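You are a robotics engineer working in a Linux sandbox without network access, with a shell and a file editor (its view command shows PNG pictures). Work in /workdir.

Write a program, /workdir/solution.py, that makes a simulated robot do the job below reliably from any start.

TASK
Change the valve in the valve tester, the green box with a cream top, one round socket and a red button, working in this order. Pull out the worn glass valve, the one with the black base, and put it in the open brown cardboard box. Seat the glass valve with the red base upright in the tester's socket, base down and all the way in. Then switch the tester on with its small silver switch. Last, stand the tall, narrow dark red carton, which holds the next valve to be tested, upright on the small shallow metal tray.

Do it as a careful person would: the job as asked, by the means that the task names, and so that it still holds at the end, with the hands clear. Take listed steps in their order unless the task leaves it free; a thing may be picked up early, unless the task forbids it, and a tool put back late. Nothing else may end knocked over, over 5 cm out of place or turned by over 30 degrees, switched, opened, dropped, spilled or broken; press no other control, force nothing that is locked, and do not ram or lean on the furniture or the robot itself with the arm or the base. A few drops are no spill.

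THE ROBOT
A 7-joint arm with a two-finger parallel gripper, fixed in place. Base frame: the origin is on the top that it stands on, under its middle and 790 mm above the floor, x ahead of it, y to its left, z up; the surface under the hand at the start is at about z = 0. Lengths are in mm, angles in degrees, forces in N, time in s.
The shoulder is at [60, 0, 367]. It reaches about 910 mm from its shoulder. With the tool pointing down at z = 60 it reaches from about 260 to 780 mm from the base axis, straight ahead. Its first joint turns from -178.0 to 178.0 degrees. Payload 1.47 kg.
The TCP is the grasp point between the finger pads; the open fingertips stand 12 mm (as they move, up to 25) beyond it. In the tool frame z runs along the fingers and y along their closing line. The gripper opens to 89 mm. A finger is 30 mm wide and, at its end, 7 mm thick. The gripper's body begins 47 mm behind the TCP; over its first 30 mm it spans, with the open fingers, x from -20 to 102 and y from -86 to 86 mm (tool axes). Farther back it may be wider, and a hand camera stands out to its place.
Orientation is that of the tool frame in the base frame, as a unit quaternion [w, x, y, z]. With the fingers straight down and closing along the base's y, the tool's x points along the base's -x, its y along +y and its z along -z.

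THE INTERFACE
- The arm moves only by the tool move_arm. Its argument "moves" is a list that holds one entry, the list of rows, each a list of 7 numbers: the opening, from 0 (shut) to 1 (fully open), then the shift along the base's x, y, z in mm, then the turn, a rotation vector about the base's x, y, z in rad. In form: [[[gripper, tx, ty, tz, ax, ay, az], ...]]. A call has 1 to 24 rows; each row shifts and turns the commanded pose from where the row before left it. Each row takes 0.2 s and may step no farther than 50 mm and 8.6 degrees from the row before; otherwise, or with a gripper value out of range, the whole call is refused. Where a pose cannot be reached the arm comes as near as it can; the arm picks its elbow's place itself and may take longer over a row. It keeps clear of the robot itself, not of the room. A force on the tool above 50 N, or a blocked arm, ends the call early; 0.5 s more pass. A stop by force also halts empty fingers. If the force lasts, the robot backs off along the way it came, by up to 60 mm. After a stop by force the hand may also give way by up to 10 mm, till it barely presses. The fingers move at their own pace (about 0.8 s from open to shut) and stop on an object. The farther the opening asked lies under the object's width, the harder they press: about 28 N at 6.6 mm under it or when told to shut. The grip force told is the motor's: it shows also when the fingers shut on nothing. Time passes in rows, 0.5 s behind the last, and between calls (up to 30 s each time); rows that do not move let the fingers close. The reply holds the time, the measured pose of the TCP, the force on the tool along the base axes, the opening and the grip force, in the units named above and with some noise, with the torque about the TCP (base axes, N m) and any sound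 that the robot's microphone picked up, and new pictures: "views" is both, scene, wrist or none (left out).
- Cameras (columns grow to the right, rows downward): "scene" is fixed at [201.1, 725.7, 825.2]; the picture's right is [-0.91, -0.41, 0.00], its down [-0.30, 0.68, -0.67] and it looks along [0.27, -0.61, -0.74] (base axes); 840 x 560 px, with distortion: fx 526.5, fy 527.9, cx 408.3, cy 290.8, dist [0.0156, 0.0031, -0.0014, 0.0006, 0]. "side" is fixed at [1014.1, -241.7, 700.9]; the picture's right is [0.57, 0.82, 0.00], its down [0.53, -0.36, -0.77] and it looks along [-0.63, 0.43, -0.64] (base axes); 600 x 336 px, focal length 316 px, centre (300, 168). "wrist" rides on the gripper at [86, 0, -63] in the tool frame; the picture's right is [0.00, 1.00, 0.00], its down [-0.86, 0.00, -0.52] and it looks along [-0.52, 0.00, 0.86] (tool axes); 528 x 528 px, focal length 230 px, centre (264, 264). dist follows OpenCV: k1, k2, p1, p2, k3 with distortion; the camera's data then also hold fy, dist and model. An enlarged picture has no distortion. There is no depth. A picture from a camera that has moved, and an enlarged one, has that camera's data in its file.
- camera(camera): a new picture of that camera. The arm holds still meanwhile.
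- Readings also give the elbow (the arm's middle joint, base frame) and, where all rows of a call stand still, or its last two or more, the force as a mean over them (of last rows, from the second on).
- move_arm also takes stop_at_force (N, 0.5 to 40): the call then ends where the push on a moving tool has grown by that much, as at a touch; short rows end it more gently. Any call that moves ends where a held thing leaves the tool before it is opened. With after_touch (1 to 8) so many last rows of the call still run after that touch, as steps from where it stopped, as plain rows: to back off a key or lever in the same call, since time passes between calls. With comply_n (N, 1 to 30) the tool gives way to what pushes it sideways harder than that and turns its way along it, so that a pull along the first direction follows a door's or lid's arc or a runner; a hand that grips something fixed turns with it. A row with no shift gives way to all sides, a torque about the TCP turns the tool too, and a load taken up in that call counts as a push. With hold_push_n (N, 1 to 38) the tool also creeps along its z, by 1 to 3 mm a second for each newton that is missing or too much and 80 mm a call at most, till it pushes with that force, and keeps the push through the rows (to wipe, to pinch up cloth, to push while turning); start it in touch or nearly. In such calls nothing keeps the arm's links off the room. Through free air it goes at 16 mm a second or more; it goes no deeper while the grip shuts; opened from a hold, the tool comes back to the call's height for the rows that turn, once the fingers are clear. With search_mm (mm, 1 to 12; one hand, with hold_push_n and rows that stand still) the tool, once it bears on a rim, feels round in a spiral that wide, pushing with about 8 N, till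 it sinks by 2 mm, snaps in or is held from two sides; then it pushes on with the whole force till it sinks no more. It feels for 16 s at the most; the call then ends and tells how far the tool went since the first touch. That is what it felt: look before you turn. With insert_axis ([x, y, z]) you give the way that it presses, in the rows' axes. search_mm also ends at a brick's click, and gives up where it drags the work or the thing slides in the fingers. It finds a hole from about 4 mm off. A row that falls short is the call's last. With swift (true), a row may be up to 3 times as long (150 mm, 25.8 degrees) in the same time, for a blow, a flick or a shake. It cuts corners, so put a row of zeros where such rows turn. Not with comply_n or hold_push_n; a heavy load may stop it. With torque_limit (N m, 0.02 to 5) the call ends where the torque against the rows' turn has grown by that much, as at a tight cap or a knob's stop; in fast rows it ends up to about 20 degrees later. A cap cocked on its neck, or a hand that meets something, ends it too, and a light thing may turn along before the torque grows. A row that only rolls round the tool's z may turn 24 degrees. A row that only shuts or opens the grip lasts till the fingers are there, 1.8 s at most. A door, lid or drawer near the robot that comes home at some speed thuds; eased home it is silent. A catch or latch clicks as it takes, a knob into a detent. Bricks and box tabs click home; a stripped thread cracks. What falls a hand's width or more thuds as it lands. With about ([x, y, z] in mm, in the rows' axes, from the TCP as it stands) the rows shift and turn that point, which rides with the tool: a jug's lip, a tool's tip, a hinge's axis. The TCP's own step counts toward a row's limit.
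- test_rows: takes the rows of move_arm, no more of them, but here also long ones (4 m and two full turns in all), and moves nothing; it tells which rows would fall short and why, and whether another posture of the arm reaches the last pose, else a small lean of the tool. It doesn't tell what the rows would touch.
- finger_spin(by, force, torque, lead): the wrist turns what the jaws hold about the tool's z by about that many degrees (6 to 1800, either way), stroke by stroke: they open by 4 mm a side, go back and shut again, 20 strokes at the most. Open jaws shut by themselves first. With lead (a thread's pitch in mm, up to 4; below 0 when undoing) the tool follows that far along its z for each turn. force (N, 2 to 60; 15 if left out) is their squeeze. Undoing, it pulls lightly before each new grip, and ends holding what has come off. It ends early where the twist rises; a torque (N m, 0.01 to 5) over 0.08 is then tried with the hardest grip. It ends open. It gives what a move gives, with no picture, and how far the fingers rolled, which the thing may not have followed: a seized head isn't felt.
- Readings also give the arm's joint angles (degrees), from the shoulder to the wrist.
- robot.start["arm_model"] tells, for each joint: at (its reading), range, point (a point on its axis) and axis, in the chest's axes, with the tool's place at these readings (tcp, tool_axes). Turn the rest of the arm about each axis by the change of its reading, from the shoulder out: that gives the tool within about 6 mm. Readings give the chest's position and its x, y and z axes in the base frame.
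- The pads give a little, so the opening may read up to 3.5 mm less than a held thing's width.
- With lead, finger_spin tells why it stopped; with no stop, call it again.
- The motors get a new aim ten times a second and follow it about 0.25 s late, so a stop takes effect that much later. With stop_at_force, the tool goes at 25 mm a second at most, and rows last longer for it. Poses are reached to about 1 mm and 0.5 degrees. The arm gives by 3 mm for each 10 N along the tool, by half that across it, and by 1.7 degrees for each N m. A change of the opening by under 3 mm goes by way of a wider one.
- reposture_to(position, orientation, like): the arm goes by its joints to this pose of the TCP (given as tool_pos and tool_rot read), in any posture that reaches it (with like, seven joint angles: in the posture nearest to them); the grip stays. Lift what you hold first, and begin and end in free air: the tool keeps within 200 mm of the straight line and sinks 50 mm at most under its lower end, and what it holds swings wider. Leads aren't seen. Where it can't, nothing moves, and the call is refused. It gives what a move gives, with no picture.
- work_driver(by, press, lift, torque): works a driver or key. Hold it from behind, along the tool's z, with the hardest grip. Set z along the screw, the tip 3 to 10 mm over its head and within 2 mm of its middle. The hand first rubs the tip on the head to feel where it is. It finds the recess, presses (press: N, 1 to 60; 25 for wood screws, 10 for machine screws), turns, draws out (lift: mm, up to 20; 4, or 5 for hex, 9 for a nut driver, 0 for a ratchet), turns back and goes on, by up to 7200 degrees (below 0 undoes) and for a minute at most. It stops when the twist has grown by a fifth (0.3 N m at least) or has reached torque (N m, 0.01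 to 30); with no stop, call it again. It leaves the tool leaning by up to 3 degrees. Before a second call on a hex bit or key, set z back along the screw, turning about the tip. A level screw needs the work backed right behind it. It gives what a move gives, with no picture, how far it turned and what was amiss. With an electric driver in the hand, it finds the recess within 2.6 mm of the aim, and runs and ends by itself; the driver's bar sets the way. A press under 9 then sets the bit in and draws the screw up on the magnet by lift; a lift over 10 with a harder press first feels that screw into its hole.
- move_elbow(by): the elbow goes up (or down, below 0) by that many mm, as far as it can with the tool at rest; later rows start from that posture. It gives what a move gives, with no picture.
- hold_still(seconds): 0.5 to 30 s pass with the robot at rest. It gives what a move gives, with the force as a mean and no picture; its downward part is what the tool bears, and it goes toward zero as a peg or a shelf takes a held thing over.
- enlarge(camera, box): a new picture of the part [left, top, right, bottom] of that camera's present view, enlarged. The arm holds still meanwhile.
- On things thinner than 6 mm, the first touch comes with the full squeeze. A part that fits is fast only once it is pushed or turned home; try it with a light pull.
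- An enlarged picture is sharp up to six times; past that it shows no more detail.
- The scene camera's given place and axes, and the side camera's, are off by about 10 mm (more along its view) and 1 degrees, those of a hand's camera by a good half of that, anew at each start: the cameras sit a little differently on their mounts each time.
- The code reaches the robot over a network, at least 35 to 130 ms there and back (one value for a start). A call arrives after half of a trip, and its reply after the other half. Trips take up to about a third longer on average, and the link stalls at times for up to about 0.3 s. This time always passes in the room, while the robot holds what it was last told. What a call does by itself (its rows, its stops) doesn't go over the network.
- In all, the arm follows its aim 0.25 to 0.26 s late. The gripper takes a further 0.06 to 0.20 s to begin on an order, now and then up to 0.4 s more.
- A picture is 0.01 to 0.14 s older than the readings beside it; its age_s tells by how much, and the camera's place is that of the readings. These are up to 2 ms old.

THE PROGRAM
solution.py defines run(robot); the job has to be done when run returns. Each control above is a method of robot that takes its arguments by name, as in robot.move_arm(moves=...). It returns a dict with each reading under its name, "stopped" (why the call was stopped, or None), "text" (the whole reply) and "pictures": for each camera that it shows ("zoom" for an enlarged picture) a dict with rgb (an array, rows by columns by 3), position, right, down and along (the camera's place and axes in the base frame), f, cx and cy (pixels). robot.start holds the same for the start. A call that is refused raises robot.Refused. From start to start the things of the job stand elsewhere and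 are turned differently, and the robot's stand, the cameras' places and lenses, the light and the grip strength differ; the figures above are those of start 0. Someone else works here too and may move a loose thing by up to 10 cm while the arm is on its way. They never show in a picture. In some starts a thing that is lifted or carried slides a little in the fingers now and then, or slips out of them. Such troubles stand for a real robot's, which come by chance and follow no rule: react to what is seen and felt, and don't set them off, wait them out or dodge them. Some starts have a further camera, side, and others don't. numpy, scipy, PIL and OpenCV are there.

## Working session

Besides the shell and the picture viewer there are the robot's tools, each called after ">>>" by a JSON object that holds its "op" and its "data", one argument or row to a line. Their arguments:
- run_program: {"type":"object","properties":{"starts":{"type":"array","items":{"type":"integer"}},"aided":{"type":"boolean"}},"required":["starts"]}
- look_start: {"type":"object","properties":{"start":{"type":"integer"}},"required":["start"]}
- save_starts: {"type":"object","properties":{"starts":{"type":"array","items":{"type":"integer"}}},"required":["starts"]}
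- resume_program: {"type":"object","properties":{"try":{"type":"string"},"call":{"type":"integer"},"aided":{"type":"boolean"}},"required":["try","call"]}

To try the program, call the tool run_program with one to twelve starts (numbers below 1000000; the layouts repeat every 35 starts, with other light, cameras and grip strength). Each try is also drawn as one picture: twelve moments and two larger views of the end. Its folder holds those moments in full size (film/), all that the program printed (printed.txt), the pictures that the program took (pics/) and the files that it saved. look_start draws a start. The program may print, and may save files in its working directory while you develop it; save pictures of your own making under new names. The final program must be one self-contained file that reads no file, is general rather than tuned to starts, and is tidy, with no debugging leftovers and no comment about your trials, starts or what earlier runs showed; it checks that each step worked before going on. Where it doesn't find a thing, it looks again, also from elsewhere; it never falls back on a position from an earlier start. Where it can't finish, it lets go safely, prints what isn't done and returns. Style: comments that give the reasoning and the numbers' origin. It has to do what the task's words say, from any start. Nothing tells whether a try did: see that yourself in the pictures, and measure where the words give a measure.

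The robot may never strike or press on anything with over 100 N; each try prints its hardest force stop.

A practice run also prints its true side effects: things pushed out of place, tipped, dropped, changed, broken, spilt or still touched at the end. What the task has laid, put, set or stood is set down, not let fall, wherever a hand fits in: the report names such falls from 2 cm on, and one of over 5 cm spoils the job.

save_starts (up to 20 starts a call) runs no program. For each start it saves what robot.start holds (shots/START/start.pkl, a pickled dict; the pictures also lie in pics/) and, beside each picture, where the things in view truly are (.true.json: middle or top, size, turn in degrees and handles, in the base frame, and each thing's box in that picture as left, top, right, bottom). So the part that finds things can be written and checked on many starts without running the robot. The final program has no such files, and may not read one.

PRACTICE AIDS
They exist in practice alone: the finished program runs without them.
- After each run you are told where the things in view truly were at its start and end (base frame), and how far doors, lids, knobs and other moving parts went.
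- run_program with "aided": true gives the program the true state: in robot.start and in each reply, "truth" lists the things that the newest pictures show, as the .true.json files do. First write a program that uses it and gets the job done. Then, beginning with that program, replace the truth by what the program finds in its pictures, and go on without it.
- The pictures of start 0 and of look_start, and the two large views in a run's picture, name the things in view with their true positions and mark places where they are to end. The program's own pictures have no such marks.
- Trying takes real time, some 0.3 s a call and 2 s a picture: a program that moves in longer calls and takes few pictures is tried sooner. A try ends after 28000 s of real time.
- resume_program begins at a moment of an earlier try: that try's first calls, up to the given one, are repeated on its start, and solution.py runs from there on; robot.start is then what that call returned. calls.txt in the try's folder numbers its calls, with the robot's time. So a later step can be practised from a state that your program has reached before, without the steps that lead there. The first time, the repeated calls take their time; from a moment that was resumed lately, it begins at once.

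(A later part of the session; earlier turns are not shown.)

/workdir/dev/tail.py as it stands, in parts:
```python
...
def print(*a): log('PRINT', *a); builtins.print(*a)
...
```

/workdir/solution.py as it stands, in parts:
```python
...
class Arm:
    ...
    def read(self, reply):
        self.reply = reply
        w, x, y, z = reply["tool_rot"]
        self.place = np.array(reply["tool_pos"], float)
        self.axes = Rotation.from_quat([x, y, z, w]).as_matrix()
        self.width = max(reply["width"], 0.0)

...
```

```bash
cd /workdir; cat src/c_looks.py src/d_things.py | head -c 29500
```

```text
# ---------------------------------------------------------------- the lie of the bench

def tint(view):
    """Red and blue against green, as logarithms and with the bench as zero: the same in light and shadow."""
    logs = np.log(cv2.GaussianBlur(view.rgb.astype(np.float32), (0, 0), 0.6) + 6.0)
    return logs[..., ::2] - logs[..., 1:2] - view.mount.bench_tint


def texture(view):
    """What two pictures of the same spot share: colour, and brightness less the slow change that shadows bring."""
    light = cv2.GaussianBlur(brightness(view), (0, 0), 0.6)
    return np.dstack([light - cv2.GaussianBlur(light, (0, 0), 5), view.map(tint)])


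def level_points(view, pixels, z):
    rays = view.rays(pixels)
    return view.place + rays * ((z - view.place[2]) / np.minimum(rays[..., 2], -1e-3))[..., None]


def stereo_points(view, others):
    """Plane-sweep stereo at half size: the edge points for which one height clearly matches the others best."""
    eye = view.place[2]
    heights = eye - 1 / np.linspace(1 / (eye + 20), 1 / max(eye - 250, 0.42 * eye), 64)
    corners = np.float32([[100, 100], [400, 100], [400, 400], [100, 400]])
    own = view.map(texture)[:440:2, ::2]
    change = sum(np.abs(cv2.Sobel(own, -1, dx, 1 - dx)).sum(2) for dx in (0, 1))
    rows, columns = np.nonzero(np.nan_to_num(change) > 0.8)
    own = np.nan_to_num(own, nan=9.0)
    costs = np.zeros((len(others), len(heights), len(rows)), np.float32)
    for cost, other in zip(costs, others):
        image = np.nan_to_num(other.map(texture), nan=-9.0)
        for level, z in enumerate(heights):
            warp = cv2.getPerspectiveTransform(corners / 2, np.float32(other.project(level_points(view, corners, z))))
            seen = cv2.warpPerspective(image, warp, own.shape[1::-1], flags=cv2.INTER_LINEAR | cv2.WARP_INVERSE_MAP,
                                       borderValue=(-9.0,) * 3)
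            gap = np.minimum(cv2.transform(cv2.absdiff(own, seen), np.ones((1, 3))), 0.5)
            cost[level] = cv2.blur(gap, (3, 3))[rows, columns]
    costs = np.sort(costs, 0)[:2].mean(0)
    best = costs.argmin(0)
    rival = np.where(np.abs(np.arange(len(heights))[:, None] - best) > 4, costs, 9).min(0)
    sure = (costs.min(0) < 0.75 * rival) & (best < len(heights) - 1)
    return level_points(view, 2.0 * np.column_stack([columns, rows])[sure], heights[best[sure]])


def height_at(heights, points):
    return ndimage.map_coordinates(heights, np.moveaxis((points - GROUND[0, 0]) / CELL, -1, 0)[:2], order=0)


def relief(views):
    """The height of whatever stands on each cell of GROUND, from points that three pictures agree on."""
    shape = GROUND.shape[:2] + (54,)
    votes, hit = np.zeros(shape, np.uint8), np.zeros(shape, bool)
    for view in views:
        others = sorted(views, key=lambda other: np.linalg.norm(other.place - view.place))[1:5]
        cells = np.rint((stereo_points(view, others) - GROUND[0, 0]) / CELL).astype(int)
        own = np.zeros(shape, bool)
        own[tuple(cells[((cells >= 0) & (cells < shape)).all(1)].T)] = True
        hit |= own
        votes += ndimage.maximum_filter(own, 3)
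    heights = ((hit & (votes >= 3)) * np.arange(shape[2]) * CELL).max(2)
    # Plain faces give stereo nothing to match. Round tall things, where the hand could meet such a face, a place
    # counts as solid too if it looks unlike the bench from all sides.
    tall = ndimage.binary_opening(heights > 160, iterations=2)
    if tall.any():
        near = ndimage.distance_transform_edt(~tall) * CELL < 90
        levels = np.arange(CELL, heights[tall].max(), CELL)
        seen = np.array([view.sample(coloured, GROUND[near][:, None] + levels[:, None] * UP) for view in views])
        solid = (np.nansum(1 - seen, 0) < 1.0) & (np.isfinite(seen).sum(0) >= 4)
        heights[near] = np.maximum(heights[near], np.cumprod(solid, 1).sum(1) * CELL)
    return heights


# ---------------------------------------------------------------- how things look

def redness(view):
    """1 on red paint. Wood, card and orange plastic lack blue against green and so drop out."""
    red, blue = view.map(tint).transpose(2, 0, 1)
    return ramp(red - 1.5 * np.abs(blue), 0.2, 0.45)


def balanced(view):
    """Red, green and blue, scaled so that the bench is grey, in units of 40 grey levels."""
    scale = 40 * np.exp([view.mount.bench_tint[0], 0, view.mount.bench_tint[1]])
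    return (cv2.GaussianBlur(view.rgb.astype(np.float32), (0, 0), 0.7) / scale).transpose(2, 0, 1)


def blush(view):
    """Redness in plain grey levels, for edges: blur doesn't shift these, and dark parts bring in no noise."""
    red, green, blue = balanced(view)
    return red - green - 1.5 * np.maximum(green - blue, 0)


def ochre(view):
    """The same for brown card."""
    red, green, blue = balanced(view)
    return red - blue - np.abs(red + blue - 2 * green)


def cardboard(view):
    """1 on brown card, whose tint is about (0.25, -0.27), and up to (0.4, -0.45) deep inside the box."""
    red, blue = view.map(tint).transpose(2, 0, 1)
    return ramp(red, 0.05, 0.2) * ramp(-blue, 0.08, 0.22) * ramp(np.abs(red + blue + 0.03), 0.26, 0.14)


def light(view):
    """1 on the palest tenth of the picture, as the cream panel is, and 0 on the bench or anything darker."""
    level = brightness(view)
    return ramp(level - np.median(level[:350]), 0.2, 0.7)


def coloured(view):
    return ramp(np.linalg.norm(view.map(tint), axis=2), 0.1, 0.2)


def darkness(view):
    return -brightness(view)


def patch(centre, size, z, spacing=4.0):
    xs, ys = (np.linspace(c - s / 2, c + s / 2, int(s / spacing) + 1) for c, s in zip(centre, size))
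    return np.stack(np.meshgrid(xs, ys, [z]), -1).reshape(-1, 3)


def circle(radius, z, angles=range(0, 360, 15)):
    """Points of a level circle, with the anticlockwise direction at each."""
    return np.array([radius * compass(a) + z * UP for a in angles]), np.array([compass(a + 90) for a in angles])


class Plan:
    """The pictures laid onto level planes, to score a thing's look at every place of a stretch of bench at once."""

    CELL = 3.0

    def __init__(self, views, heights, low, high):
        self.views, self.heights, self.layers = views, heights, {}
        self.grid = np.stack(np.meshgrid(*(np.arange(a, b, self.CELL) for a, b in zip(low, high)), indexing="ij"), -1)
        self.yaw = 0.0

    def layer(self, feature, z):
        """A feature of the pictures at height z or, for a pair of numbers, whether the relief lies between them."""
        if (feature, z) not in self.layers:
            points = np.dstack([self.grid, np.full(self.grid.shape[:2], z)])
            if isinstance(feature, tuple):
                values = np.abs(height_at(self.heights, points) - np.mean(feature))[None] <= np.ptp(feature) / 2
            else:
                values = np.array([view.sample(feature, points) for view in self.views])
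            self.layers[feature, z] = np.float32(np.nansum(values, 0) / np.maximum(np.isfinite(values).sum(0), 1))
        return self.layers[feature, z]

    def at(self, feature, points):
        """The feature's mean over a few points of about one height."""
        cells = (points[:, :2] - self.grid[0, 0]) / self.CELL
        return ndimage.map_coordinates(self.layer(feature, 5 * round(points[:, 2].mean() / 5)), cells.T, order=1).mean()

    def mean(self, feature, points):
        """For a thing at each place and at self.yaw: the feature's mean over these points of its own frame."""
        cells = np.rint(placed(points, (0, 0, self.yaw))[:, :2] / self.CELL).astype(int)
        reach = np.abs(cells).max()
        kernel = np.zeros((2 * reach + 1,) * 2, np.float32)
        np.add.at(kernel, tuple((cells + reach).T), 1 / len(cells))
        return cv2.filter2D(self.layer(feature, points[0, 2]), -1, kernel, borderType=cv2.BORDER_CONSTANT)

    def open_views(self, thing):
        """The pictures in which nothing stands in front of the thing's lower part."""
        views = []
        for view in self.views:
            sight = np.linspace(thing.foot + 10 * UP, view.place, 60)
            sight = sight[~thing.covers(sight, 15)]
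            if (height_at(self.heights, sight) < sight[:, 2] + 15).all():
                views.append(view)
        return views

    def best(self, score, yaws, count=8):
        """The likeliest few spots (x, y, yaw), at least 30 mm apart, with their scores."""
        scores = []
        for self.yaw in yaws:
            scores.append(score(self.mean))
        turn, top = np.argmax(scores, 0), np.max(scores, 0)
        for _ in range(count):
            cell = np.unravel_index(top.argmax(), top.shape)
            yield np.array([*self.grid[cell], yaws[turn[cell]]]), top[cell]
            top[np.linalg.norm(self.grid - self.grid[cell], axis=2) < 30] = 0


# ---------------------------------------------------------------- the things of the job

SPINS = np.arange(-150, 151, 10.0)  # the tool's yaw against the arm's heading; the last joint allows a little more


def within(corners, points):
    """Which points lie within the corners' convex hull, seen from above."""
    outline = cv2.convexHull(np.float32(corners[:, :2]))[:, 0]
    sides = np.roll(outline, -1, 0) - outline
    away = points[..., None, :2] - outline
    return (sides[:, 0] * away[..., 1] - sides[:, 1] * away[..., 0] >= 0).all(-1)


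class Thing:
    """Something of known shape and size. `foot` is the middle of its underside and `axes` its own frame, z up."""

    name, size = "", (0, 0, 0)
    # Its outline is an edge in `feature` of at least `least`, within `slack` mm of the model's. Where it stands,
    # more than the share `sure` of that outline shows; beside it, one or two sides match at the most.
    feature, least, slack, sure = None, 0.15, 0.8, 0.45
    yaws, lowest, small = [0], 0, False  # the turns to try; its least height in the relief; whether to enlarge it
    play = (8, 8, 0, 0, 0, 8)  # how far a fit may shift and turn it; it stays on the surface that it stands on
    vouched = False  # set where a search from several sides found it at a place that a single look had doubted

    def __init__(self, foot, axes):
        self.foot, self.axes = np.array(foot, float), np.array(axes, float)

    @property
    def yaw(self):
        return bearing(self.axes[:, 0])

    @property
    def middle(self):
        return self.at([0, 0, self.size[2] / 2])

    @property
    def upright(self):
        return self.axes[2, 2] > 0.95

    def at(self, points):
        return self.foot + np.asarray(points, float) @ self.axes.T

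    def local(self, points):
        return (points - self.foot) @ self.axes

    def out_of(self, place, axes):
        """The same thing in the base frame, if it is given in the frame that has this place and these axes."""
        return type(self)(place + axes @ self.foot, axes @ self.axes)

    def into(self, place, axes):
        return self.out_of(-place @ axes, axes.T)

    def corners(self, margin=0.0):
        x, y, z = self.size
        return cuboid((-x / 2 - margin, -y / 2 - margin, -margin), (x / 2 + margin, y / 2 + margin, z + margin))

    def apart(self, other):
        """How far its corners are, at the most, from those of another estimate of the same thing."""
        return np.linalg.norm(self.at(self.corners()) - other.at(self.corners()), axis=1).max()

    def parts(self):
        """Cuboids (centre, size) in its own frame that the hand keeps off."""
        return [((0, 0, self.size[2] / 2), self.size)]

    def blocks(self):
        return [(self.at(centre), self.axes, size) for centre, size in self.parts()]

    def covers(self, points, margin):
        """Which of these points lie under or over the thing, or within the margin of that."""
        return within(self.at(self.corners(margin)), points)

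    @classmethod
    def find(cls, plan):
        """The best of the likely spots whose outline the pictures bear out and whose height is right, or None."""
        best, best_mark = None, 0.0
        for spot, score in plan.best(cls.score, cls.yaws):
            if score < 0.12:
                break
            thing = cls([*spot[:2], 0], turn_z(spot[2]))
            views = plan.open_views(thing)
            if views and np.percentile(np.append(plan.heights[thing.covers(GROUND, 0)], 0), 85) >= cls.lowest:
                thing, share = thing.fitted(views)
                if share > cls.sure and score * share ** 2 > best_mark:
                    best, best_mark = thing, score * share ** 2
        return best

    def silhouette(self, view, corners, spacing):
        """Points along the outline that a convex solid with these corners has in the picture, evenly spread there."""
        pixels = view.project(self.at(corners))
        ring = cv2.convexHull(np.float32(pixels), clockwise=True, returnPoints=False)[:, 0]
        points, along = [], []
        for a, b in zip(ring, np.roll(ring, -1)):
            count = np.linalg.norm(pixels[b] - pixels[a]) / (spacing * self.scale(view))
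            shares = np.linspace(0.08, 0.92, int(np.clip(count, 2, 60)))
            points += [corners[a] + share * (corners[b] - corners[a]) for share in shares]
            along += [unit(corners[b] - corners[a])] * len(shares)
        return np.array(points), np.array(along)

    def scale(self, view):
        """Pixels for each millimetre at its distance."""
        return view.focal / np.linalg.norm(self.middle - view.place)

    def fitted(self, views, play=None, frame=np.eye(3), reach=7.0):
        """A copy moved onto the edges in these pictures, and the share of its outline that was borne out.

        `play` (mm, degrees) is along and about the axes of `frame`; `reach` is in mm.
        """
        def moved(change):
            return type(self)(self.foot + frame @ change[:3], turn(frame @ change[3:]) @ self.axes)

        edges = {view: self.edges(view) for view in views}

        def outline(change, view):
            thing, (points, along) = moved(change), edges[view]
            return edge_pixels(view, thing.at(points), along @ thing.axes.T)

        per_mm = max(self.scale(view) for view in views)
        slack = max(1.5, self.slack * per_mm)
        reaches = np.maximum(reach * per_mm * np.array([1, 0.6, 0.3, 0.15]), 1.5 * slack)
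        change, share = fit_edges(views, type(self).feature, outline, np.zeros(6), play or self.play, reaches,
                                  self.least, slack)
        return moved(change), share


class Place(Thing):
    """Somewhere to set a thing down. spots() gives rows of x, y, z, the lean allowed and the cost of the spot."""

    # The hand comes and leaves `hover` above its lowest pose. A touch that comes over `leeway` mm early is a touch
    # on the rim.
    floor, rim, hover, leeway = 0.0, 0.0, 70.0, 7.0

    def askew(self, attitudes):
        """The cost of each of these attitudes (axes) of the thing that is set down."""
        return 0.0


class Tester(Place):
    """Its frame: the middle of the panel, x to the right and y to the back for someone reading the panel."""

    name, size, feature, yaws = "valve tester", (200, 170, 60), brightness, range(0, 360, 6)
    sure, floor, rim = 0.4, 60.0, 14.0
    SOCKET = np.array([30, 25, 64.0])  # the floor of the socket, which is 36 mm wide inside
    SWITCH = np.array([-70, -40, 60.0])  # the lever's pivot
    DISPLAY = patch((45, -45), (62, 15), 60, 1.5)

    @staticmethod
    def score(mean):
        """A pale panel with a dark edge, a dark display and a red button."""
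        panel = np.concatenate([patch((-45, 30), (85, 85), 60, 8), patch((0, -68), (170, 10), 60, 8),
                                patch((78, 25), (20, 90), 60, 8)])
        return (mean(light, panel) * (1 - mean(light, rectangle((0, 0), (206, 176), 60)[0]))
                * (1 - mean(light, Tester.DISPLAY)) * mean(redness, patch((-20, -50), (12, 8), 65)))

    def edges(self, view):
        (panel, around), (display, along) = rectangle((0, 0), (190, 160), 60), rectangle((45, -45), (74, 24), 60)
        return np.concatenate([panel, display]), np.concatenate([around, -along])

    def parts(self):
        """Its case, socket, switch and button."""
        return [((0, 0, 30), self.size), ((30, 25, 69), (42, 42, 18)), ((-70, -40, 72), (14, 28, 26)),
                ((-20, -50, 64), (28, 22, 10))]

    def spots(self):
        return np.array([[*self.at(self.SOCKET), 0, 0]])

    def holds(self, valve):
        return valve.upright and np.linalg.norm(self.local(valve.foot) - self.SOCKET) < 7

    def is_on(self, view):
        """Its display then shows figures as bright as the panel beside it; else it is 2 or more darker all over."""
        display, panel = (view.sample(brightness, self.at(self.DISPLAY + [0, y, 0])) for y in (0, 23))
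        return np.percentile(np.nan_to_num(display), 90) > np.median(np.nan_to_num(panel, nan=6.0)) - 1

    def calibrated(self, views):
        """Fits the panel's place and the camera's seat on the hand together, and corrects the mount.

        The panel is a flat pattern of known size, so pictures from several sides tell the two apart. The last
        parameter is how far blur makes pale parts spread, in pixels.
        """
        mount, (points, along) = views[0].mount, self.edges(None)

        def outline(parameters, view):
            if not np.array_equal(mount.fix, parameters[3:9]):
                mount.correct(parameters[3:9])
            pixels, normals = edge_pixels(view, placed(points, parameters), along @ turn_z(parameters[2]).T)
            return pixels + parameters[9] * normals, normals

        best, share = fit_edges(views, brightness, outline, [*self.foot[:2], self.yaw, *mount.fix, 0.6],
                                (20, 20, 5, 6, 6, 12, 0.7, 0.7, 0.7, 0.5), (12, 8, 4, 2, 2), 0.15, 1.5)
        mount.correct(best[3:9] if share > self.sure else np.zeros(6))
        for view in views:
            view.maps.clear()
        if share <= self.sure:
            raise Trouble("the valve tester isn't seen well")
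        return Tester([*best[:2], 0], turn_z(best[2]))


class Lamp(Thing):
    """The work lamp over the tester (shade and arm, in the tester's frame). It hangs above the hand camera's view."""

    def parts(self):
        return [((0, -44, 560), (130, 130, 100)), ((-150, 25, 580), (300, 200, 50))]


class Box(Place):
    """Open at the top, 200 by 160 mm inside; its flaps hang down outside."""

    name, size, feature, yaws = "cardboard box", (248, 208, 100), ochre, range(0, 180, 5)
    least, slack, floor, rim, hover, leeway = 0.08, 3.0, 6.0, 94.0, 115.0, 30.0

    @staticmethod
    def score(mean):
        """Card all over its opening and along its rim, and none just outside that."""
        return (mean(cardboard, patch((0, 0), (190, 150), 100, 10))
                * mean(cardboard, rectangle((0, 0), (204, 164), 100)[0]) ** 2
                * (1 - mean(cardboard, rectangle((0, 0), (230, 190), 100)[0])))

    def edges(self, view):
        """The rim, wherever the flaps don't stand out beyond it in the picture."""
        rim = cuboid((-108, -88, 100), (108, 88, 100))[::2]
        points, along = self.silhouette(view, np.concatenate([rim, cuboid((-124, -104, 25), (124, 104, 25))[::2]]), 8)
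        return points[points[:, 2] > 99], along[points[:, 2] > 99]

    def parts(self):
        walls = []
        for side in (-1, 1):
            walls += [((side * 104, 0, 50), (8, 176, 100)), ((0, side * 84, 50), (216, 8, 100)),
                      ((side * 114, 0, 32), (20, 176, 64)), ((0, side * 94, 32), (216, 20, 64))]
        return walls

    def spots(self):
        """Best in the middle and upright. A valve leaning by 12 degrees still rights itself; beyond, it is laid."""
        floor = patch((0, 0), (150, 110), self.floor, 11)
        return np.array([[*self.at(point), lean, np.hypot(*point[:2]) / 20 + cost]
                         for point in floor for lean, cost in ((0, 0), (12, 12), (30, 40), (90, 45), (-90, 45))])

    def holds(self, thing):
        return (np.abs(self.local(thing.middle)) < (100, 80, 70)).all()

    def is_filled(self, view):
        """Whether something other than card shows on its floor, at least as large as a valve's base (750 sq mm)."""
        return 16 * np.sum(view.sample(cardboard, self.at(patch((0, 0), (180, 140), self.floor, 4))) < 0.3) > 750


class Tray(Place):
    """Sheet metal 2 mm thick; the carton has 16 mm to spare on each side of it."""

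    name, size, feature, yaws = "metal tray", (94, 70, 14), brightness, range(0, 180, 5)
    least, slack, sure, floor, rim, hover = 0.1, 1.6, 0.58, 2.0, 12.0, 90.0

    @staticmethod
    def score(mean):
        """A low ring in the relief, grey within. Its rim shines: on each side it is brighter than the bench outside."""
        sides = [mean(brightness, patch(middle, size, 14, 3))
                 - mean(brightness, patch(middle + 6 * unit(np.array(middle, float)), size, 14, 3))
                 for middle, size in (((44, 0), (0, 60)), ((-44, 0), (0, 60)), ((0, 32), (84, 0)), ((0, -32), (84, 0)))]
        return (np.prod(ramp(np.array(sides), -0.05, 0.5), 0) ** 0.25
                * mean((10, 25), rectangle((0, 0), (90, 66), 14, 4)[0])
                * (1 - mean(coloured, patch((0, 0), (70, 46), 2))) ** 2)

    def edges(self, view):
        return rectangle((0, 0), self.size[:2], 14, 3)

    def spots(self):
        return np.array([[*self.at([x, 0, self.floor]), 0, abs(x) / 2] for x in (0, -12, 12)])

    def askew(self, attitudes):
        """Square with the tray, the carton has most room on it."""
        return 0.15 * np.abs(wrap(bearing(attitudes[..., 0]) - self.yaw, 90))

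    def holds(self, thing):
        return thing.upright and (np.abs(self.local(thing.at(thing.corners()))[:, :2]) < (47, 35)).all()


class Bench(Place):
    """Bare bench between the things of the job, where a thing can be stood up, turned or left."""

    name, leeway = "bench", np.inf  # it has no rim, so any touch will do

    def __init__(self, room, item):
        near = item.middle * [1, 1, 0]
        super().__init__(near, turn_z(room.linkage.heading(near)))
        things = [thing for kind, thing in room.things.items() if kind not in (Lamp, type(item))]
        known = np.concatenate([[near]] + [thing.at(thing.corners()) for thing in things])
        # The bench is convex, so it extends under all that lies between things that stand on it.
        bare = within(known, GROUND) & (ndimage.maximum_filter(room.heights, 17) < 10)
        for thing in things:
            bare &= ~thing.covers(GROUND, 45)
        self.bare = GROUND[::4, ::4][bare[::4, ::4]]
        cramped = 100 - room.gap(self.bare + 100 * UP, type(item))
        self.costs = np.linalg.norm(self.bare - near, axis=1) / 100 + cramped / 5

    def spots(self):
        """Upright if at all possible; else lying, and then not again where there was no room to stand it up."""
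        laying = np.where(np.linalg.norm(self.bare - self.foot, axis=1) < 70, 80, 60)
        rows = [[*spot, lean, cost + extra * bool(lean)] for spot, cost, extra in zip(self.bare, self.costs, laying)
                for lean in (0, 90, -90)]
        return np.reshape(rows, (-1, 5))

    def askew(self, attitudes):
        """What lies with its top away from the robot is the easiest to stand up with the next grip."""
        return -20 * attitudes[..., 2] @ self.axes[:, 0]


class Item(Thing):
    """Something to be carried: `width` across where it is gripped, and within `radius` of its long axis."""

    width, radius = 0.0, 0.0
    slopes, fallen_play = (0,), None  # how steeply it may lie propped on something, and how freely it is then fitted

    @property
    def opening(self):
        """The fingers' opening for coming down round it. What has fallen tends to lie close to other things."""
        if self.upright:
            return self.width + 26
        return self.width * np.abs(unit(np.cross(UP, self.axes[:, 2])) @ self.axes).sum() + 14

    def gripped(self, place, axes):
        """In the axes of a tool that has shut on it there; the fingers centre it and turn it square."""
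        held = self.into(place, axes)
        across, along = np.array([0, 1, 0]), unit(held.axes[:, 2] * [1, 0, 1])
        return type(self)(held.middle * [1, 0, 1] - along * self.size[2] / 2,
                          np.column_stack([np.cross(across, along), across, along]))

    def spheres(self):
        """They reach 10 mm beyond the foot, since it may slide that far in the fingers on the way."""
        heights = np.linspace(self.radius - 10, self.size[2] - self.radius, 5)
        return np.array([[*self.at([0, 0, z]), self.radius] for z in heights])

    def merit(self, view, share):
        """Ranks rival fits to one picture of it in the fingers, given the share of the outline that is borne out."""
        return share

    def grip_yaws(self, heading):
        return heading + SPINS

    def grips(self, heading):
        """Groups of (poses, costs); all poses of a group hold the thing in the same way.

        A deep grip leaves most length to slide along. A slight lean outward suits the arm, and turns the camera
        toward the thing.
        """
        if not self.upright:
            yield from self.lying_grips(heading)
            return
        yaws = self.grip_yaws(heading)
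        for depth, shallow in ((28, 0), (19, 6), (10, 14), (2, 24)):
            for pitch, awkward in ((10, 0), (20, 0.5), (0, 1), (28, 2), (-10, 3), (36, 4), (45, 7)):
                poses = np.array([[*self.at([0, 0, self.size[2] - depth]), yaw, pitch] for yaw in yaws])
                yield poses, shallow + awkward + np.abs(yaws - heading) / 40

    def lying_grips(self, heading):
        """The hand leans so that a quarter turn about the closing line stands the thing up, or else stays steep.

        Best is a grip near the top end with the fingertips just over what it lies on; in a tight spot they only
        reach past its axis.
        """
        toward_top, half = bearing(self.axes[:, 2]), self.size[0] / 2
        holds = np.array([[*self.at([0, 0, self.size[2] - back]) - below * UP, abs(back - 25) / 4 + half - below]
                          for back in (15, 25, *range(35, self.size[2] - 10, 15)) for below in (half - 3.5, 4)])
        for side, pitch in ((0, -25), (180, 60), (0, -33), (180, 48), (0, -15), (0, 0), (180, 0), (0, 20), (180, 20)):
            # How far the fingers' lower corners hang under the TCP.
            hang = fingertip(self.width) * np.cos(np.radians(pitch)) + 15 * abs(np.sin(np.radians(pitch)))
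            spin = wrap(toward_top + side - heading)
            poses = np.array([[*hold[:3] + hang * UP, heading + spin, pitch] for hold in holds])
            yield poses, holds[:, 3] + abs(spin) / 40

    @classmethod
    def find_fallen(cls, plan, room):
        """Standing or lying anywhere: a blob of its size that is new in the relief, with its colours and outline."""
        new = (room.gap(GROUND + plan.heights[..., None] * UP) > 12) & within(plan.grid.reshape(-1, 2), GROUND)
        labels, count = ndimage.label(ndimage.binary_closing(new))
        guesses = []
        for blob in (labels == label for label in range(1, count + 1)):
            if not 12 <= blob.sum() <= 350:
                continue
            cells = GROUND[blob]
            middle = cells.mean(0)
            floor = max([0] + [thing.floor for thing in room.things.values()
                               if isinstance(thing, Place) and thing.covers(middle, 0)])
            if np.percentile(plan.heights[blob], 80) - floor > 0.65 * cls.size[2]:
                guesses += [cls(middle + floor * UP, turn_z(yaw)) for yaw in cls.yaws[::3]]
            # The blob lacks whatever part is plain or lies close to another thing, so it may be off to either end.
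            along = np.linalg.eigh(np.cov(cells.T))[1][:, 2]
            middle += along * np.percentile((cells - middle) @ along, [2, 98]).mean() + floor * UP
            for way in (along, -along):
                for slope in cls.slopes:
                    axes = np.column_stack([UP, np.cross(way, UP), way]) @ turn([0, slope, 0])
                    foot = middle + (np.abs(axes[2]) @ cls.size * UP - cls.size[2] * axes[:, 2]) / 2
                    guesses += [cls(foot + off * way, axes) for off in (0, -10, 10)]
        fits = [guess.fitted(plan.views, None if guess.upright else cls.fallen_play, reach=10.0)
                for guess in guesses if guess.likeness(plan) > 0.2]
        thing, share = max(fits, key=lambda fit: fit[1] * fit[0].likeness(plan), default=(None, 0))
        return thing if share > cls.sure else None

    def shows(self, plan, feature, z, aside=0.0):
        """The feature's mean in the pictures at this height on its long axis, or aside of that."""
        return plan.at(feature, self.at(patch((0, aside), (8, 8), z)))


class Carton(Item):
    """Square in plan, so it is gripped across either pair of faces."""

    name, size, feature, yaws = "dark red carton", (38, 38, 95), blush, range(0, 90, 8)
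    least, slack, lowest, width, radius = 0.08, 1.2, 75, 38.0, 26.0
    slopes, fallen_play = (0, 20, 45), (8, 8, 6, 10, 10, 10)

    @staticmethod
    def score(mean):
        """Red from its top down to its foot, and not red round its top."""
        return (mean(redness, patch((0, 0), (30, 30), 95)) * mean(redness, patch((0, 0), (26, 26), 55))
                * mean(redness, patch((0, 0), (26,
```

```bash
cd /workdir; cat src/c_looks.py src/d_things.py | tail -c +29501; echo ------------; wc -c src/e_job.py
```

```text
 26), 10))
                * (1 - mean(redness, rectangle((0, 0), (48, 48), 95, 4)[0])))

    def edges(self, view):
        """Between the fingers its top lies in the hand's shadow, so the side toward the camera stands out as well."""
        corners = self.corners()
        points, along = self.silhouette(view, corners, 2.5)
        if np.linalg.norm(self.at([0, 0, 95]) - view.place) < 130:
            side = self.silhouette(view, corners[np.argsort(corners[:, :2] @ self.local(view.place)[:2])[4:]], 2.5)
            upper = side[0][:, 2] > 94
            points, along = np.concatenate([points, side[0][upper]]), np.concatenate([along, side[1][upper]])
        return points, along

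    def merit(self, view, share):
        """Its white band or a shadow on it can pass for an edge, but only its true outline is just filled with red."""
        outline = cv2.convexHull(np.rint(view.project(self.at(self.corners()))).astype(np.int32))
        inside = cv2.fillConvexPoly(np.zeros(view.rgb.shape[:2], np.uint8), outline, 1)
        return np.nansum(inside * (2 * view.map(redness) - 1))

    def likeness(self, plan):
        return self.shows(plan, redness, 50)

    def righted(self, views):
        """The same carton with its ends told apart: two faces have a white band 33 mm from the foot."""
        band = []
        for face in map(turn_z, (0, 90, 180, 270)):
            points = self.at(np.array([[(19, y, z) for y in (-10, 10)] for z in (95 - 33, 33)]) @ face.T)
            band += [np.subtract(*view.sample(redness, points).mean(1)) for view in views
                     if unit(self.local(view.place) - 19 * face[:, 0]) @ face[:, 0] > 0.15]
        return self if np.nansum(band) >= 0 else Carton(self.at([0, 0, 95]), self.axes * [1, -1, -1])

    def grip_yaws(self, heading):
        return heading + wrap(self.yaw + 90 * np.arange(4) - heading)


class Valve(Item):
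    """A base 31 mm wide and 21 high under a glass 28 mm wide."""

    size, small, width, radius = (31, 31, 81), True, 28.0, 16.0

    @property
    def play(self):
        """Standing, it looks the same however it is turned."""
        return (8, 8, 0, 0, 0, 0 if self.upright else 8)

    def edges(self, view):
        """Clear glass shows little outline, so these are mainly the base's."""
        if not self.upright:
            return self.silhouette(view, np.concatenate([circle(15.5, z)[0] for z in (0, 21)]), 1.5)
        eye = self.local(view.place)
        # The near foot of the glass is an edge that faces inward.
        points, along = circle(14.1, 21, bearing(eye) + np.arange(-75, 76, 5))
        return tuple(np.concatenate(part) for part in zip((points, -along), *self.lines(eye)))

    @classmethod
    def find_on(cls, tester, heights):
        """Glass has no colour to go by; a valve on the tester is known as the thing of its height there."""
        high = tester.covers(GROUND, 10) & (heights > 110) & (heights < 165)
        labels, count = ndimage.label(ndimage.binary_closing(high))
        if count == 0:
            return None
        blob = labels == 1 + np.argmax(np.bincount(labels.ravel())[1:])
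        middle, socket = GROUND[blob].mean(0), tester.at(Tester.SOCKET)
        if blob.sum() < 5:
            return None
        return cls(socket if np.linalg.norm((middle - socket)[:2]) < 14 else middle + 60 * UP, np.eye(3))


class RedValve(Valve):
    """The new valve, which stands on the bench."""

    name, feature, least, lowest = "valve with the red base", blush, 0.08, 40
    slopes = (0, 20, -20)  # flat, or with either end on something as low as the tray's rim

    @staticmethod
    def score(mean):
        """A red ring of the base's size, with no red round it or above it."""
        return (mean(redness, circle(12, 10)[0]) * (1 - mean(redness, circle(23, 10)[0])) ** 2
                * (1 - mean(redness, patch((0, 0), (12, 12), 55))))

    def likeness(self, plan):
        return self.shows(plan, redness, 10) * (1 - self.shows(plan, redness, 65))

    def lines(self, eye):
        """The base's near lower edge, its far upper edge, and its two sides, whose spacing tells its distance."""
        near, graze = bearing(eye), np.degrees(np.arccos(15.5 / max(15.5, np.hypot(*eye[:2]))))
        yield circle(15.5, 0, near + np.arange(-75, 76, 5))
        yield circle(15.5, 20, near + np.r_[70:150:5, 215:295:5])
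        for side in (-1, 1) if graze > 60 else ():
            points = 15.3 * compass(near + side * graze) + np.arange(1, 20)[:, None] * UP
            yield points, np.tile(side * UP, (len(points), 1))


class WornValve(Valve):
    """The old valve, which stands on the tester."""

    name, feature, least, slack, sure = "valve with the black base", darkness, 0.05, 0.7, 0.5

    @classmethod
    def find(cls, plan):
        """It has no colour to score the bench by; find_on and find_fallen go by the relief instead."""
        return None

    def edges(self, view):
        """Lying, its glass shows too, as a little darker than the ground under it."""
        points, along = super().edges(view)
        if self.upright:
            return points, along
        glass = np.concatenate([circle(radius, z)[0] for radius, z in ((14, 22), (14, 68), (10, 77), (4, 81))])
        more, ahead = self.silhouette(view, glass, 1.5)
        return np.concatenate([points, more[more[:, 2] > 24]]), np.concatenate([along, ahead[more[:, 2] > 24]])

    def likeness(self, plan):
        """All along, it is 0.3 to 0.7 darker than the bench beside it, or in the box as much less like card.

        Only its middle line may shine, so that is left out.
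        """
        dark, card = np.array([[[self.shows(plan, feature, z, aside) for aside in (-24, -10, 10, 24)]
                                for z in (10, 40, 65)] for feature in (darkness, cardboard)])
        contrast = np.maximum(dark[:, 1:3].mean(1) - dark[:, ::3].min(1), card[:, ::3].min(1) - card[:, 1:3].mean(1))
        return ramp(contrast.min(), 0, 0.4) * (1 - self.shows(plan, coloured, 10))

    def lines(self, eye):
        """The base's side mirrors the panel; what stands out is its upper rim and the silvered dome."""
        yield circle(15.4, 20, bearing(eye) + np.arange(-110, 111, 5))
        yield circle(12.4, 68, bearing(eye) + np.arange(70, 291, 5))
------------
22513 src/e_job.py
```

```bash
cd /workdir; cat src/e_job.py | head -c 29800
```

```text
# ---------------------------------------------------------------- the job

class Job:
    """The steps of the job. Touches are felt at 4 N: well over the force's noise of 1 N, and harmless to glass."""

    HOVER = 70.0  # mm above a grip: the fingertips are then 20 mm over the thing's top
    OVERHEAD = 185.0  # at this height a held thing, up to 77 mm under the TCP, clears the box and the carton
    # The sweep over the bench, as (radius, heading, height) about the arm's first axis. Its poses lie 100 mm over
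    # the tallest things of a workbench and short of the lamp, and some 80 mm apart, which suits stereo.
    SWEEP = [(380, -6, 350), (380, 6, 350), (380, 18, 350), (380, 30, 350), (380, 42, 350), (380, 54, 350),
             (490, 56, 340), (610, 52, 320), (600, 40, 320), (490, 42, 340), (490, 29, 340), (490, 16, 340)]
    # Places (radius, heading) whose surroundings, 200 mm each way, together cover the bench within reach.
    SEARCH = [(620, 5), (430, 15), (620, 25), (430, 45), (740, 47)]

    def __init__(self, robot):
        self.robot = robot
        self.arm = Arm(robot)
        self.mount = Mount(self.arm)
        self.linkage = Linkage(robot.start)
        self.room = Room(self.linkage)
        self.things = self.room.things
        self.last_known = {}
        self.slipped = False  # whether the thing of the present step has just fallen from the fingers

    # ---- moving

    def spheres(self):
        hand = hand_spheres(self.arm.width)
        return np.concatenate([hand, self.arm.held.spheres()]) if self.arm.held else hand

    def station(self, number, spin=0.0):
        """A pose of the sweep. At a pitch of 25 the camera looks about straight down."""
        return np.append(self.linkage.around(*self.SWEEP[number]), [self.SWEEP[number][1] + spin, 25])

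    def travel(self, pose):
        """Goes there by a roomy way, at 225 mm a second or, with a load, at 175."""
        arm = self.arm
        # A flipped wrist leaves the last joint some 40 degrees to turn. Within that, a load is spared the detour.
        if arm.flipped and not (arm.held and abs(pose[3] - arm.pose[3]) < 30):
            arm.move(*self.room.route(arm.pose, self.station(0), self.spheres()))
            arm.unwind(self.station(0))
        arm.move(*self.room.route(arm.pose, pose, self.spheres()), step=35 if arm.held else 45)

    def back_off(self):
        """Straight up, over the things of the job, and takes stock of what the fingers hold."""
        arm = self.arm
        if arm.held and arm.width < arm.held.width / 2:
            self.last_known[type(arm.held)] = arm.held.out_of(arm.place, arm.axes)
            arm.held, self.slipped = None, True
            self.robot.hold_still(seconds=2)  # for it to come to rest
        if arm.pose[2] < self.OVERHEAD:
            arm.follow([raised(arm.pose, self.OVERHEAD - arm.pose[2])], step=20)
        if not arm.held and arm.opening < FULL_OPENING:
            arm.grip(FULL_OPENING)

    def vantage(self, target, offset, spin):
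        """A roomy pose from which the camera, standing at this offset from over the target, has it in view; or None."""
        over = target + offset
        heading = self.linkage.heading(over) + spin
        # At a pitch of 20, what is straight under the camera shows just clear of the fingers; it is some 280 mm up.
        aimed = min(55, 20 + np.degrees(np.arctan2(-offset @ compass(heading), 280)))
        poses, costs = [], []
        for z in (175, 200, 240, 290):
            for lean in (-15, 0, 15):
                for more in (0, -20, 20):
                    pose = np.array([0, 0, z, heading + more, aimed + lean])
                    poses.append(shifted(pose, (over - tool_axes(pose) @ self.mount.place) * [1, 1, 0]))
                    costs.append(abs(z - 200) / 25 + abs(lean) / 8 + abs(more) / 10)
        return self.room.choose(np.array(poses), np.array(costs), self.spheres())[1]

    # ---- looking

    def look(self, thing=None):
        """A picture from where the hand is, enlarged round the thing if that is small."""
        arm = self.arm
        if thing and thing.small:
            arm.rest()
            whole = View(self.mount.first_picture, arm, self.mount)
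            pixels, side = whole.project(thing.at(thing.edges(whole)[0])), len(whole.rgb)
            margin = 20 * whole.focal / np.linalg.norm(thing.foot - whole.place)
            size = int(np.clip(np.ptp(pixels, axis=0).max() + 2 * margin, side / 6, side))
            left, top = np.clip((pixels.min(0) + pixels.max(0) - size) / 2, 0, side - size).astype(int).tolist()
            picture = self.robot.enlarge(camera="wrist", box=[left, top, left + size, top + size])["pictures"]["zoom"]
        else:
            picture = arm.rest(views="wrist")["pictures"]["wrist"]
        view = View(picture, arm, self.mount)
        if arm.held and type(thing) is not type(arm.held):
            view.hidden.append(arm.held.at(arm.held.corners(5)))
        return view

    def look_at(self, target, offsets=(0 * UP,), spins=(0,)):
        """Pictures of the target from these offsets and with these turns of the hand, as far as the arm gets there."""
        views = []
        for offset in offsets:
            for spin in spins:
                pose = self.vantage(target, offset, spin)
                if pose is not None:
                    self.travel(pose)
                    views.append(self.look())
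        return views

    def survey(self, attempt):
        """Maps the bench, calibrates the camera on the tester's panel and finds the things of the job."""
        poses = [self.station(number, 15 * attempt) for number in range(len(self.SWEEP))]
        if attempt == 0:
            self.arm.unwind(poses[0])
        elif Lamp in self.things:
            self.travel(poses[0])
        views = []
        for pose in poses:
            self.arm.move(pose, step=45)
            views.append(self.look())
        # Most of the ground in view is bare bench, which is grey: its tint is the camera's colour cast.
        swept = GROUND[40:130:2, 80:190:2]
        self.mount.bench_tint += np.nanmedian([sample(tint(view), view.project(swept)) for view in views], (0, 1, 2))
        area = GROUND[0, 0, :2], GROUND[-1, -1, :2]
        spot, _ = next(Plan(views, None, *area).best(Tester.score, Tester.yaws))
        tester = Tester([*spot[:2], 0], turn_z(spot[2])).calibrated(views)
        self.things[Lamp] = Lamp(tester.foot, tester.axes)
        self.room.set_fixtures(relief(views))
        # Only pictures with the hand turned tell a sideways error of the camera's seat from one of the panel's place.
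        tester = tester.calibrated(views + self.look_at(tester.foot, spins=(70, 0, -70)))
        plan = Plan(views, relief(views), *area)
        self.room.set_fixtures(plan.heights)
        self.room.note(tester)
        for kind in (Box, Tray, Carton, RedValve, WornValve):
            self.recognise(kind, plan)
        return True

    def recognise(self, kind, plan):
        """Finds a thing in these pictures and takes it into the room. Only one that was lost can have fallen."""
        thing, last = kind.find(plan), self.last_known.get(kind)
        # Where the map has had something all along, a faint outline is more likely that of a look-alike.
        if thing and last and np.percentile(self.room.heights[thing.covers(GROUND, 0)], 75) > 10:
            thing = thing if thing.fitted(plan.open_views(thing))[1] > 0.65 else None
        if not thing and Tester in self.things and (kind is WornValve or (kind is RedValve and last)):
            thing = kind.find_on(self.things[Tester], plan.heights)
            # At a new place, that may be a stray peak of the relief unless the valve's outline shows there too.
            if thing and last and np.linalg.norm(thing.middle - last.middle) > 10:
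                thing = thing if thing.fitted(plan.views)[1] > 0.4 else None
        if not thing and last and issubclass(kind, Item):
            thing = kind.find_fallen(plan, self.room)
        if thing and thing.upright:
            self.room.note(thing)
        elif thing:
            self.things[kind] = thing
        return thing

    def need(self, kind):
        """The thing; if it is lost, it is looked for where it was last and then all over the bench, twice over."""
        if kind in self.things:
            return self.things[kind]
        last = self.last_known.get(kind)
        places = [self.linkage.around(*place) for place in self.SEARCH]
        if last:
            places = [last.middle] + sorted(places, key=lambda place: np.linalg.norm(place - last.middle))
        for spin in (0, 25):
            for place in places:
                # Five pictures some 80 mm apart, from the nearest stretch that the camera can stand over.
                radius, frame = np.linalg.norm((place - self.linkage.shoulder)[:2]), turn_z(self.linkage.heading(place))
                offsets = np.array([(-30, 0, 0), (-30, 80, 0), (-100, 45, 0), (-100, -45, 0), (-30, -80, 0)], float)
                offsets[:, 0] += np.clip(radius, 420, 800) - radius + spin
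                views = self.look_at(place, offsets @ frame.T, [spin])
                if len(views) < 3:
                    continue
                thing = self.recognise(kind, Plan(views, relief(views), place[:2] - 200, place[:2] + 200))
                if kind is Carton and thing and not thing.upright:
                    # Its flanks show how it is rolled and which end is its top; only then does it count as found.
                    self.forget(kind)
                    aside = 130 * compass(bearing(thing.axes[:, 2]) + 90)
                    views += self.look_at(thing.middle, (-aside, aside))
                    thing = self.things[kind] = thing.fitted(views, kind.fallen_play)[0].righted(views)
                if thing:
                    # Dark clutter can pass for the worn valve, so off the tester that needs a close look as well.
                    distinct = kind is not WornValve or thing.foot[2] >= Tester.floor
                    thing.vouched = distinct and bool(last) and np.linalg.norm(thing.middle - last.middle) < 6
                    return thing
        raise Missing(f"the {kind.name} isn't found")

    def forget(self, kind):
        """Takes a thing out of the room, keeping only where to look for it first."""
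        self.last_known[kind] = self.things.pop(kind)
        return self.last_known[kind]

    def confirm(self, kind):
        """Looks whether a thing is still where it was seen; gives the small shift by which its place was off."""
        believed = self.things[kind]
        seen, share = believed.fitted([self.look(believed)])
        if share < kind.sure:
            if believed.vouched:
                return np.zeros(3)
            self.forget(kind)
            raise Trouble(f"the {kind.name} is no longer where it was")
        self.things[kind], seen.vouched = seen, believed.vouched
        if seen.apart(believed) > 7:  # more than a plan has room for
            raise Trouble(f"the {kind.name} has shifted")
        return seen.foot - believed.foot

    def check_grip(self):
        """Looks at the held thing, which may have slid down in the fingers or swung about the line they close on."""
        arm = self.arm
        believed = arm.held.out_of(arm.place, arm.axes)
        view = self.look(believed)
        view.hidden = view.hidden[:1]  # the fingers are beside it, so only the gripper's body can hide any of it
        fits = []
        for slide in (0, 8, -8, 16, -16, 24):
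            for swing in (0, -10, 10):
                guess = arm.held.out_of(arm.place - slide * UP, arm.axes @ turn([0, swing, 0]))
                fits.append(guess.fitted([view], (10, 2, 10, 0, 10, 0), arm.axes))
        fits = [(fit, fit.merit(view, share)) for fit, share in fits if share > fit.sure]
        seen, _ = max(fits, key=lambda fit: fit[1], default=(believed, 0))
        # One picture tells the distance to about 2 mm, so within twice that the place known from the grip is kept.
        if seen.apart(believed) > 4.5:
            arm.held = seen.into(arm.place, arm.axes)

    # ---- taking and putting

    def plan_put(self, held, place):
        """(cost, pose) of the best pose that stands a thing, held in this way, on the place."""
        up = held.axes[:, 2]
        spots = np.repeat(place.spots(), len(SPINS), 0)
        spins = np.resize(SPINS, len(spots))
        poses = np.column_stack([spots[:, :3], self.linkage.heading(spots[:, :3]) + spins,
                                 np.degrees(np.arctan2(up[0], -up[2])) + spots[:, 3]])
        axes = tool_axes(poses)
        poses[:, :2] -= axes[:, :2] @ held.middle
        poses[:, 2] -= (axes[:, 2] @ held.at(held.corners()).T).min(1)
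        costs = spots[:, 4] + np.abs(spins) / 40 + place.askew(axes @ held.axes)
        return self.room.choose(poses, costs, hand_spheres(held.width + 20), place.hover, type(held))

    def plan_take(self, thing, place):
        """(cost, pose) of the grip that is best for taking the thing and for setting it down together."""
        best = (np.inf, None)
        for poses, costs in thing.grips(self.linkage.heading(thing.foot)):
            if costs.min() < best[0]:
                cost, pose = self.room.choose(poses, costs, hand_spheres(thing.opening), self.HOVER, type(thing))
                if cost < best[0]:
                    cost += self.plan_put(thing.gripped(pose[:3], tool_axes(pose)), place)[0]
                if cost < best[0]:
                    best = cost, pose
        return best

    def take(self, kind, pose):
        """Grips the thing and lifts it, after a look from above and, if it stands free, one between the fingers."""
        arm = self.arm
        # A valve in the socket is where the socket is, and the panel is much the plainer to see.
        seated, opening = self.things[Tester].holds(self.things[kind]), self.things[kind].opening
        self.travel(raised(pose, self.HOVER))
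        pose = shifted(pose, self.confirm(Tester if seated else kind))
        arm.grip(opening)
        arm.move(raised(pose, self.HOVER))
        arm.trim()
        arm.move(pose, step=10, stop_at_force=4)
        if kind is not WornValve and not seated and self.things[kind].upright:
            arm.move(shifted(pose, self.confirm(kind)), step=10)
        arm.trim()
        arm.grip(0)
        arm.rest()
        thing = self.forget(kind)
        if abs(arm.width - kind.width) > 5:  # the pads give by up to 3.5
            arm.grip(opening)
            raise Trouble(f"the fingers didn't get the {kind.name}")
        arm.held = thing.gripped(arm.place, arm.axes)
        arm.move(raised(arm.pose, self.HOVER), step=12)

    def lower(self, pose, place):
        """Lowers the held thing till it touches; tells whether that was on the place's floor."""
        arm = self.arm
        touched = arm.follow([raised(pose, place.rim + 8)], step=10, stop_at_force=4)
        if not touched:
            arm.trim()
            touched = arm.follow([raised(pose, -20)], step=10, stop_at_force=4)
        arm.rest()
        return touched and arm.place[2] - pose[2] < place.leeway

    def put(self, place):
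        """Sets the held thing down and checks on it; tells whether it went down there."""
        arm, kind = self.arm, type(self.arm.held)

        def hover(nudge):
            pose = self.plan_put(arm.held, place)[1]
            if pose is None:
                raise Trouble(f"the hand has no room at the {place.name}")
            pose = shifted(pose, turn_z(pose[3]) @ [*nudge, 0])
            self.travel(raised(pose, place.hover))
            return pose

        pose = hover((0, 0))
        # With the hand leaning far, the camera sees the held thing end on, and the small tray is hidden behind it.
        leaning = abs(pose[4]) > 47
        if type(place) in ((Box, Tester) if leaning else (Box, Tester, Tray)):
            self.confirm(type(place))
            place = self.things[type(place)]
        # If it meets a rim, it has either just slid or the aim is off by more than the socket's play of 2.5 mm.
        for nudge in ((0, 0), (0, 0), (3, 0), (-3, 0), (0, 3), (0, -3), (6, 0), (-6, 0)):
            if kind is not WornValve and not leaning and arm.held.out_of(arm.place, arm.axes).axes[2, 2] > 0.8:
                self.check_grip()
            pose = hover(nudge)
            if self.lower(pose, place):
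                break
            arm.move(raised(pose, place.hover), step=20)
        else:
            return False
        self.things[kind] = arm.held.out_of(pose[:3], tool_axes(pose))
        arm.held = None
        arm.grip(kind.width + 20)
        arm.move(raised(pose, place.hover), step=20)
        if type(place) is Bench:
            self.forget(kind)
        elif type(place) is not Box:
            self.confirm(kind)
        elif not (place.is_filled(self.look()) or any(map(place.is_filled, self.look_at(place.foot)))):
            self.forget(kind)
            raise Trouble(f"the {kind.name} doesn't show in the box")
        return True

    def bring(self, kind, goal):
        """One try at getting a thing to its place; tells whether it is there.

        A thing that no one grip can both take and put, as is likely if it lies, first goes to a free spot of the bench.
        """
        self.need(Tester)  # every way has to keep clear of it
        arm, place = self.arm, self.need(goal)
        if not arm.held:
            thing = self.need(kind)
            pose, slipped, self.slipped = self.plan_take(thing, place)[1], self.slipped, False
            # What has merely fallen into its place is set down anew, if the hand can get at it.
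            if place.holds(thing):
                if pose is None or not slipped:
                    return True
                thing.vouched = True  # a wall of the box may hide it from the single look before the grip
            if pose is None:
                place = Bench(self.room, thing)
                pose = self.plan_take(thing, place)[1]
            if pose is None:
                self.forget(kind)
                raise Trouble(f"the hand has no room to take the {kind.name}")
            self.take(kind, pose)
        elif self.plan_put(arm.held, place)[1] is None:
            place = Bench(self.room, self.last_known[kind])
        if not self.put(place):
            # It can't be sitting in the fingers as it seems to, so it is set aside and taken anew.
            self.put(Bench(self.room, self.last_known[kind]))
        return kind in self.things and self.things[goal].holds(self.things[kind])

    # ---- the switch

    def switch_on(self, attempt):
        """Tips the lever toward the back with the flat of the shut fingers; tells whether the display is lit."""
        arm, tester = self.arm, self.need(Tester)
        back, heading = tester.axes[:, 1], self.linkage.heading(tester.foot)
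        # The fingertips start 32 mm in front of the pivot and half way up the lever, which is about 20 mm long:
        # lower they would meet its collar, and higher they would ride up onto its end.
        tips = tester.at(Tester.SWITCH + [0, -32, 10.5])
        poses = np.array([[*tips, heading + wrap(tester.yaw + side - heading), pitch]
                          for side in (180, 0) for pitch in (15, 5, 20)])
        poses[:, :3] -= fingertip(0) * tool_axes(poses)[..., 2]
        costs = np.abs(poses[:, 3] - heading) / 40 + np.abs(poses[:, 4] - 15) / 5
        pose = self.room.choose(poses, costs, hand_spheres(0), self.HOVER, Tester)[1]
        if pose is None:
            raise Trouble("the hand has no room at the switch")
        self.travel(raised(pose, self.HOVER))
        pose = shifted(pose, self.confirm(Tester))
        arm.grip(0)
        arm.move(pose, step=10, stop_at_force=4)
        arm.trim()
        # The lever takes a few newtons and snaps over with a click. The push ends there and eases off slowly,
        # since a lever that is pressed into its stop and let go at once can spring back.
        for reach in range(14, 29 + 2 * attempt, 2):
            stopped = arm.follow([shifted(pose, reach * back)], step=3, stop_at_force=10)
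            if stopped or "click" in str(arm.reply.get("heard")):
                break
        arm.move(shifted(arm.pose, -6 * back), step=1)
        arm.move(raised(pose, self.HOVER), step=15)
        arm.grip(FULL_OPENING)
        return any(tester.is_on(view) for view in self.look_at(tester.at(Tester.DISPLAY.mean(0))))

    # ---- the whole

    def finish(self, attempt):
        """Parks the hand, empty and high. What it still holds is set on a free spot, or failing that where it is."""
        arm = self.arm
        if arm.held and attempt < 2:
            self.put(Bench(self.room, self.last_known[type(arm.held)]))
        elif arm.held:
            arm.follow([raised(arm.pose, 20 - arm.pose[2])], step=10, stop_at_force=4)
            width, arm.held = arm.held.width, None
            arm.grip(width + 20)
        self.back_off()
        if Tester in self.things and not arm.held:
            self.travel(min(map(self.station, range(len(self.SWEEP))), key=lambda pose: distance(pose, arm.pose)))
        return not arm.held

    def persist(self, step, attempts):
        """Tries a step till it tells that it has worked."""
        for attempt in range(attempts):
            try:
                if attempt:
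                    self.back_off()
                if step(attempt):
                    return True
            except Missing as missing:
                print("Giving up:", missing)
                break
            except Exception as trouble:  # a refused call or a fit that breaks down is met like any other trouble
                print("Trying again:", trouble)
                self.room.mishaps.append(self.arm.pose)
        return False


def run(robot):
    job = Job(robot)
    steps = [("finding the valve tester", job.survey, 3),
             ("putting the worn valve in the box", lambda attempt: job.bring(WornValve, Box), 14),
             ("seating the new valve", lambda attempt: job.bring(RedValve, Tester), 14),
             ("switching the tester on", job.switch_on, 5),
             ("standing the carton on the tray", lambda attempt: job.bring(Carton, Tray), 14)]
    while steps and job.persist(*steps[0][1:]):
        steps.pop(0)
    job.persist(job.finish, 4)
    print("Not done: " + "; ".join(step[0] for step in steps) if steps else "All steps are done.")
```

```bash
cd /workdir; cp solution.py tmp/final_037.py; cat > dev/lint.py <<'EOF'
import ast, builtins, collections, re, symtable, sys
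src = open('solution.py').read()
tree = ast.parse(src)
words = collections.Counter()
for n in ast.walk(tree):
    if isinstance(n, ast.Name) and isinstance(n.ctx, ast.Load): words[n.id] += 1
    if isinstance(n, ast.Attribute) and isinstance(n.ctx, ast.Load): words[n.attr] += 1
for n in ast.walk(tree):
    names = []
    if isinstance(n, (ast.FunctionDef, ast.ClassDef)): names = [n.name]
    if isinstance(n, (ast.Import, ast.ImportFrom)): names = [a.asname or a.name for a in n.names]
    if isinstance(n, ast.Name) and isinstance(n.ctx, ast.Store): names = [n.id]
    if isinstance(n, ast.Attribute) and isinstance(n.ctx, ast.Store): names = [n.attr]
    for name in names:
        if not words[name] and name not in ('_', '__init__', 'run'): print('unused', name, n.lineno)
top = symtable.symtable(src, 's', 'exec')
known = {s.get_name() for s in top.get_symbols() if s.is_assigned() or s.is_imported()} | set(dir(builtins))
def walk(t):
    for s in t.get_symbols():
        if s.is_global() and s.is_referenced() and s.get_name() not in known: print('undefined', s.get_name(), t.get_name())
    for c in t.get_children(): walk(c)
walk(top)
print('file access:', re.findall(r'\bopen\(|pickle|imwrite|truth|json', src))
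EOF
python3 dev/lint.py
```

```text
file access: []
```

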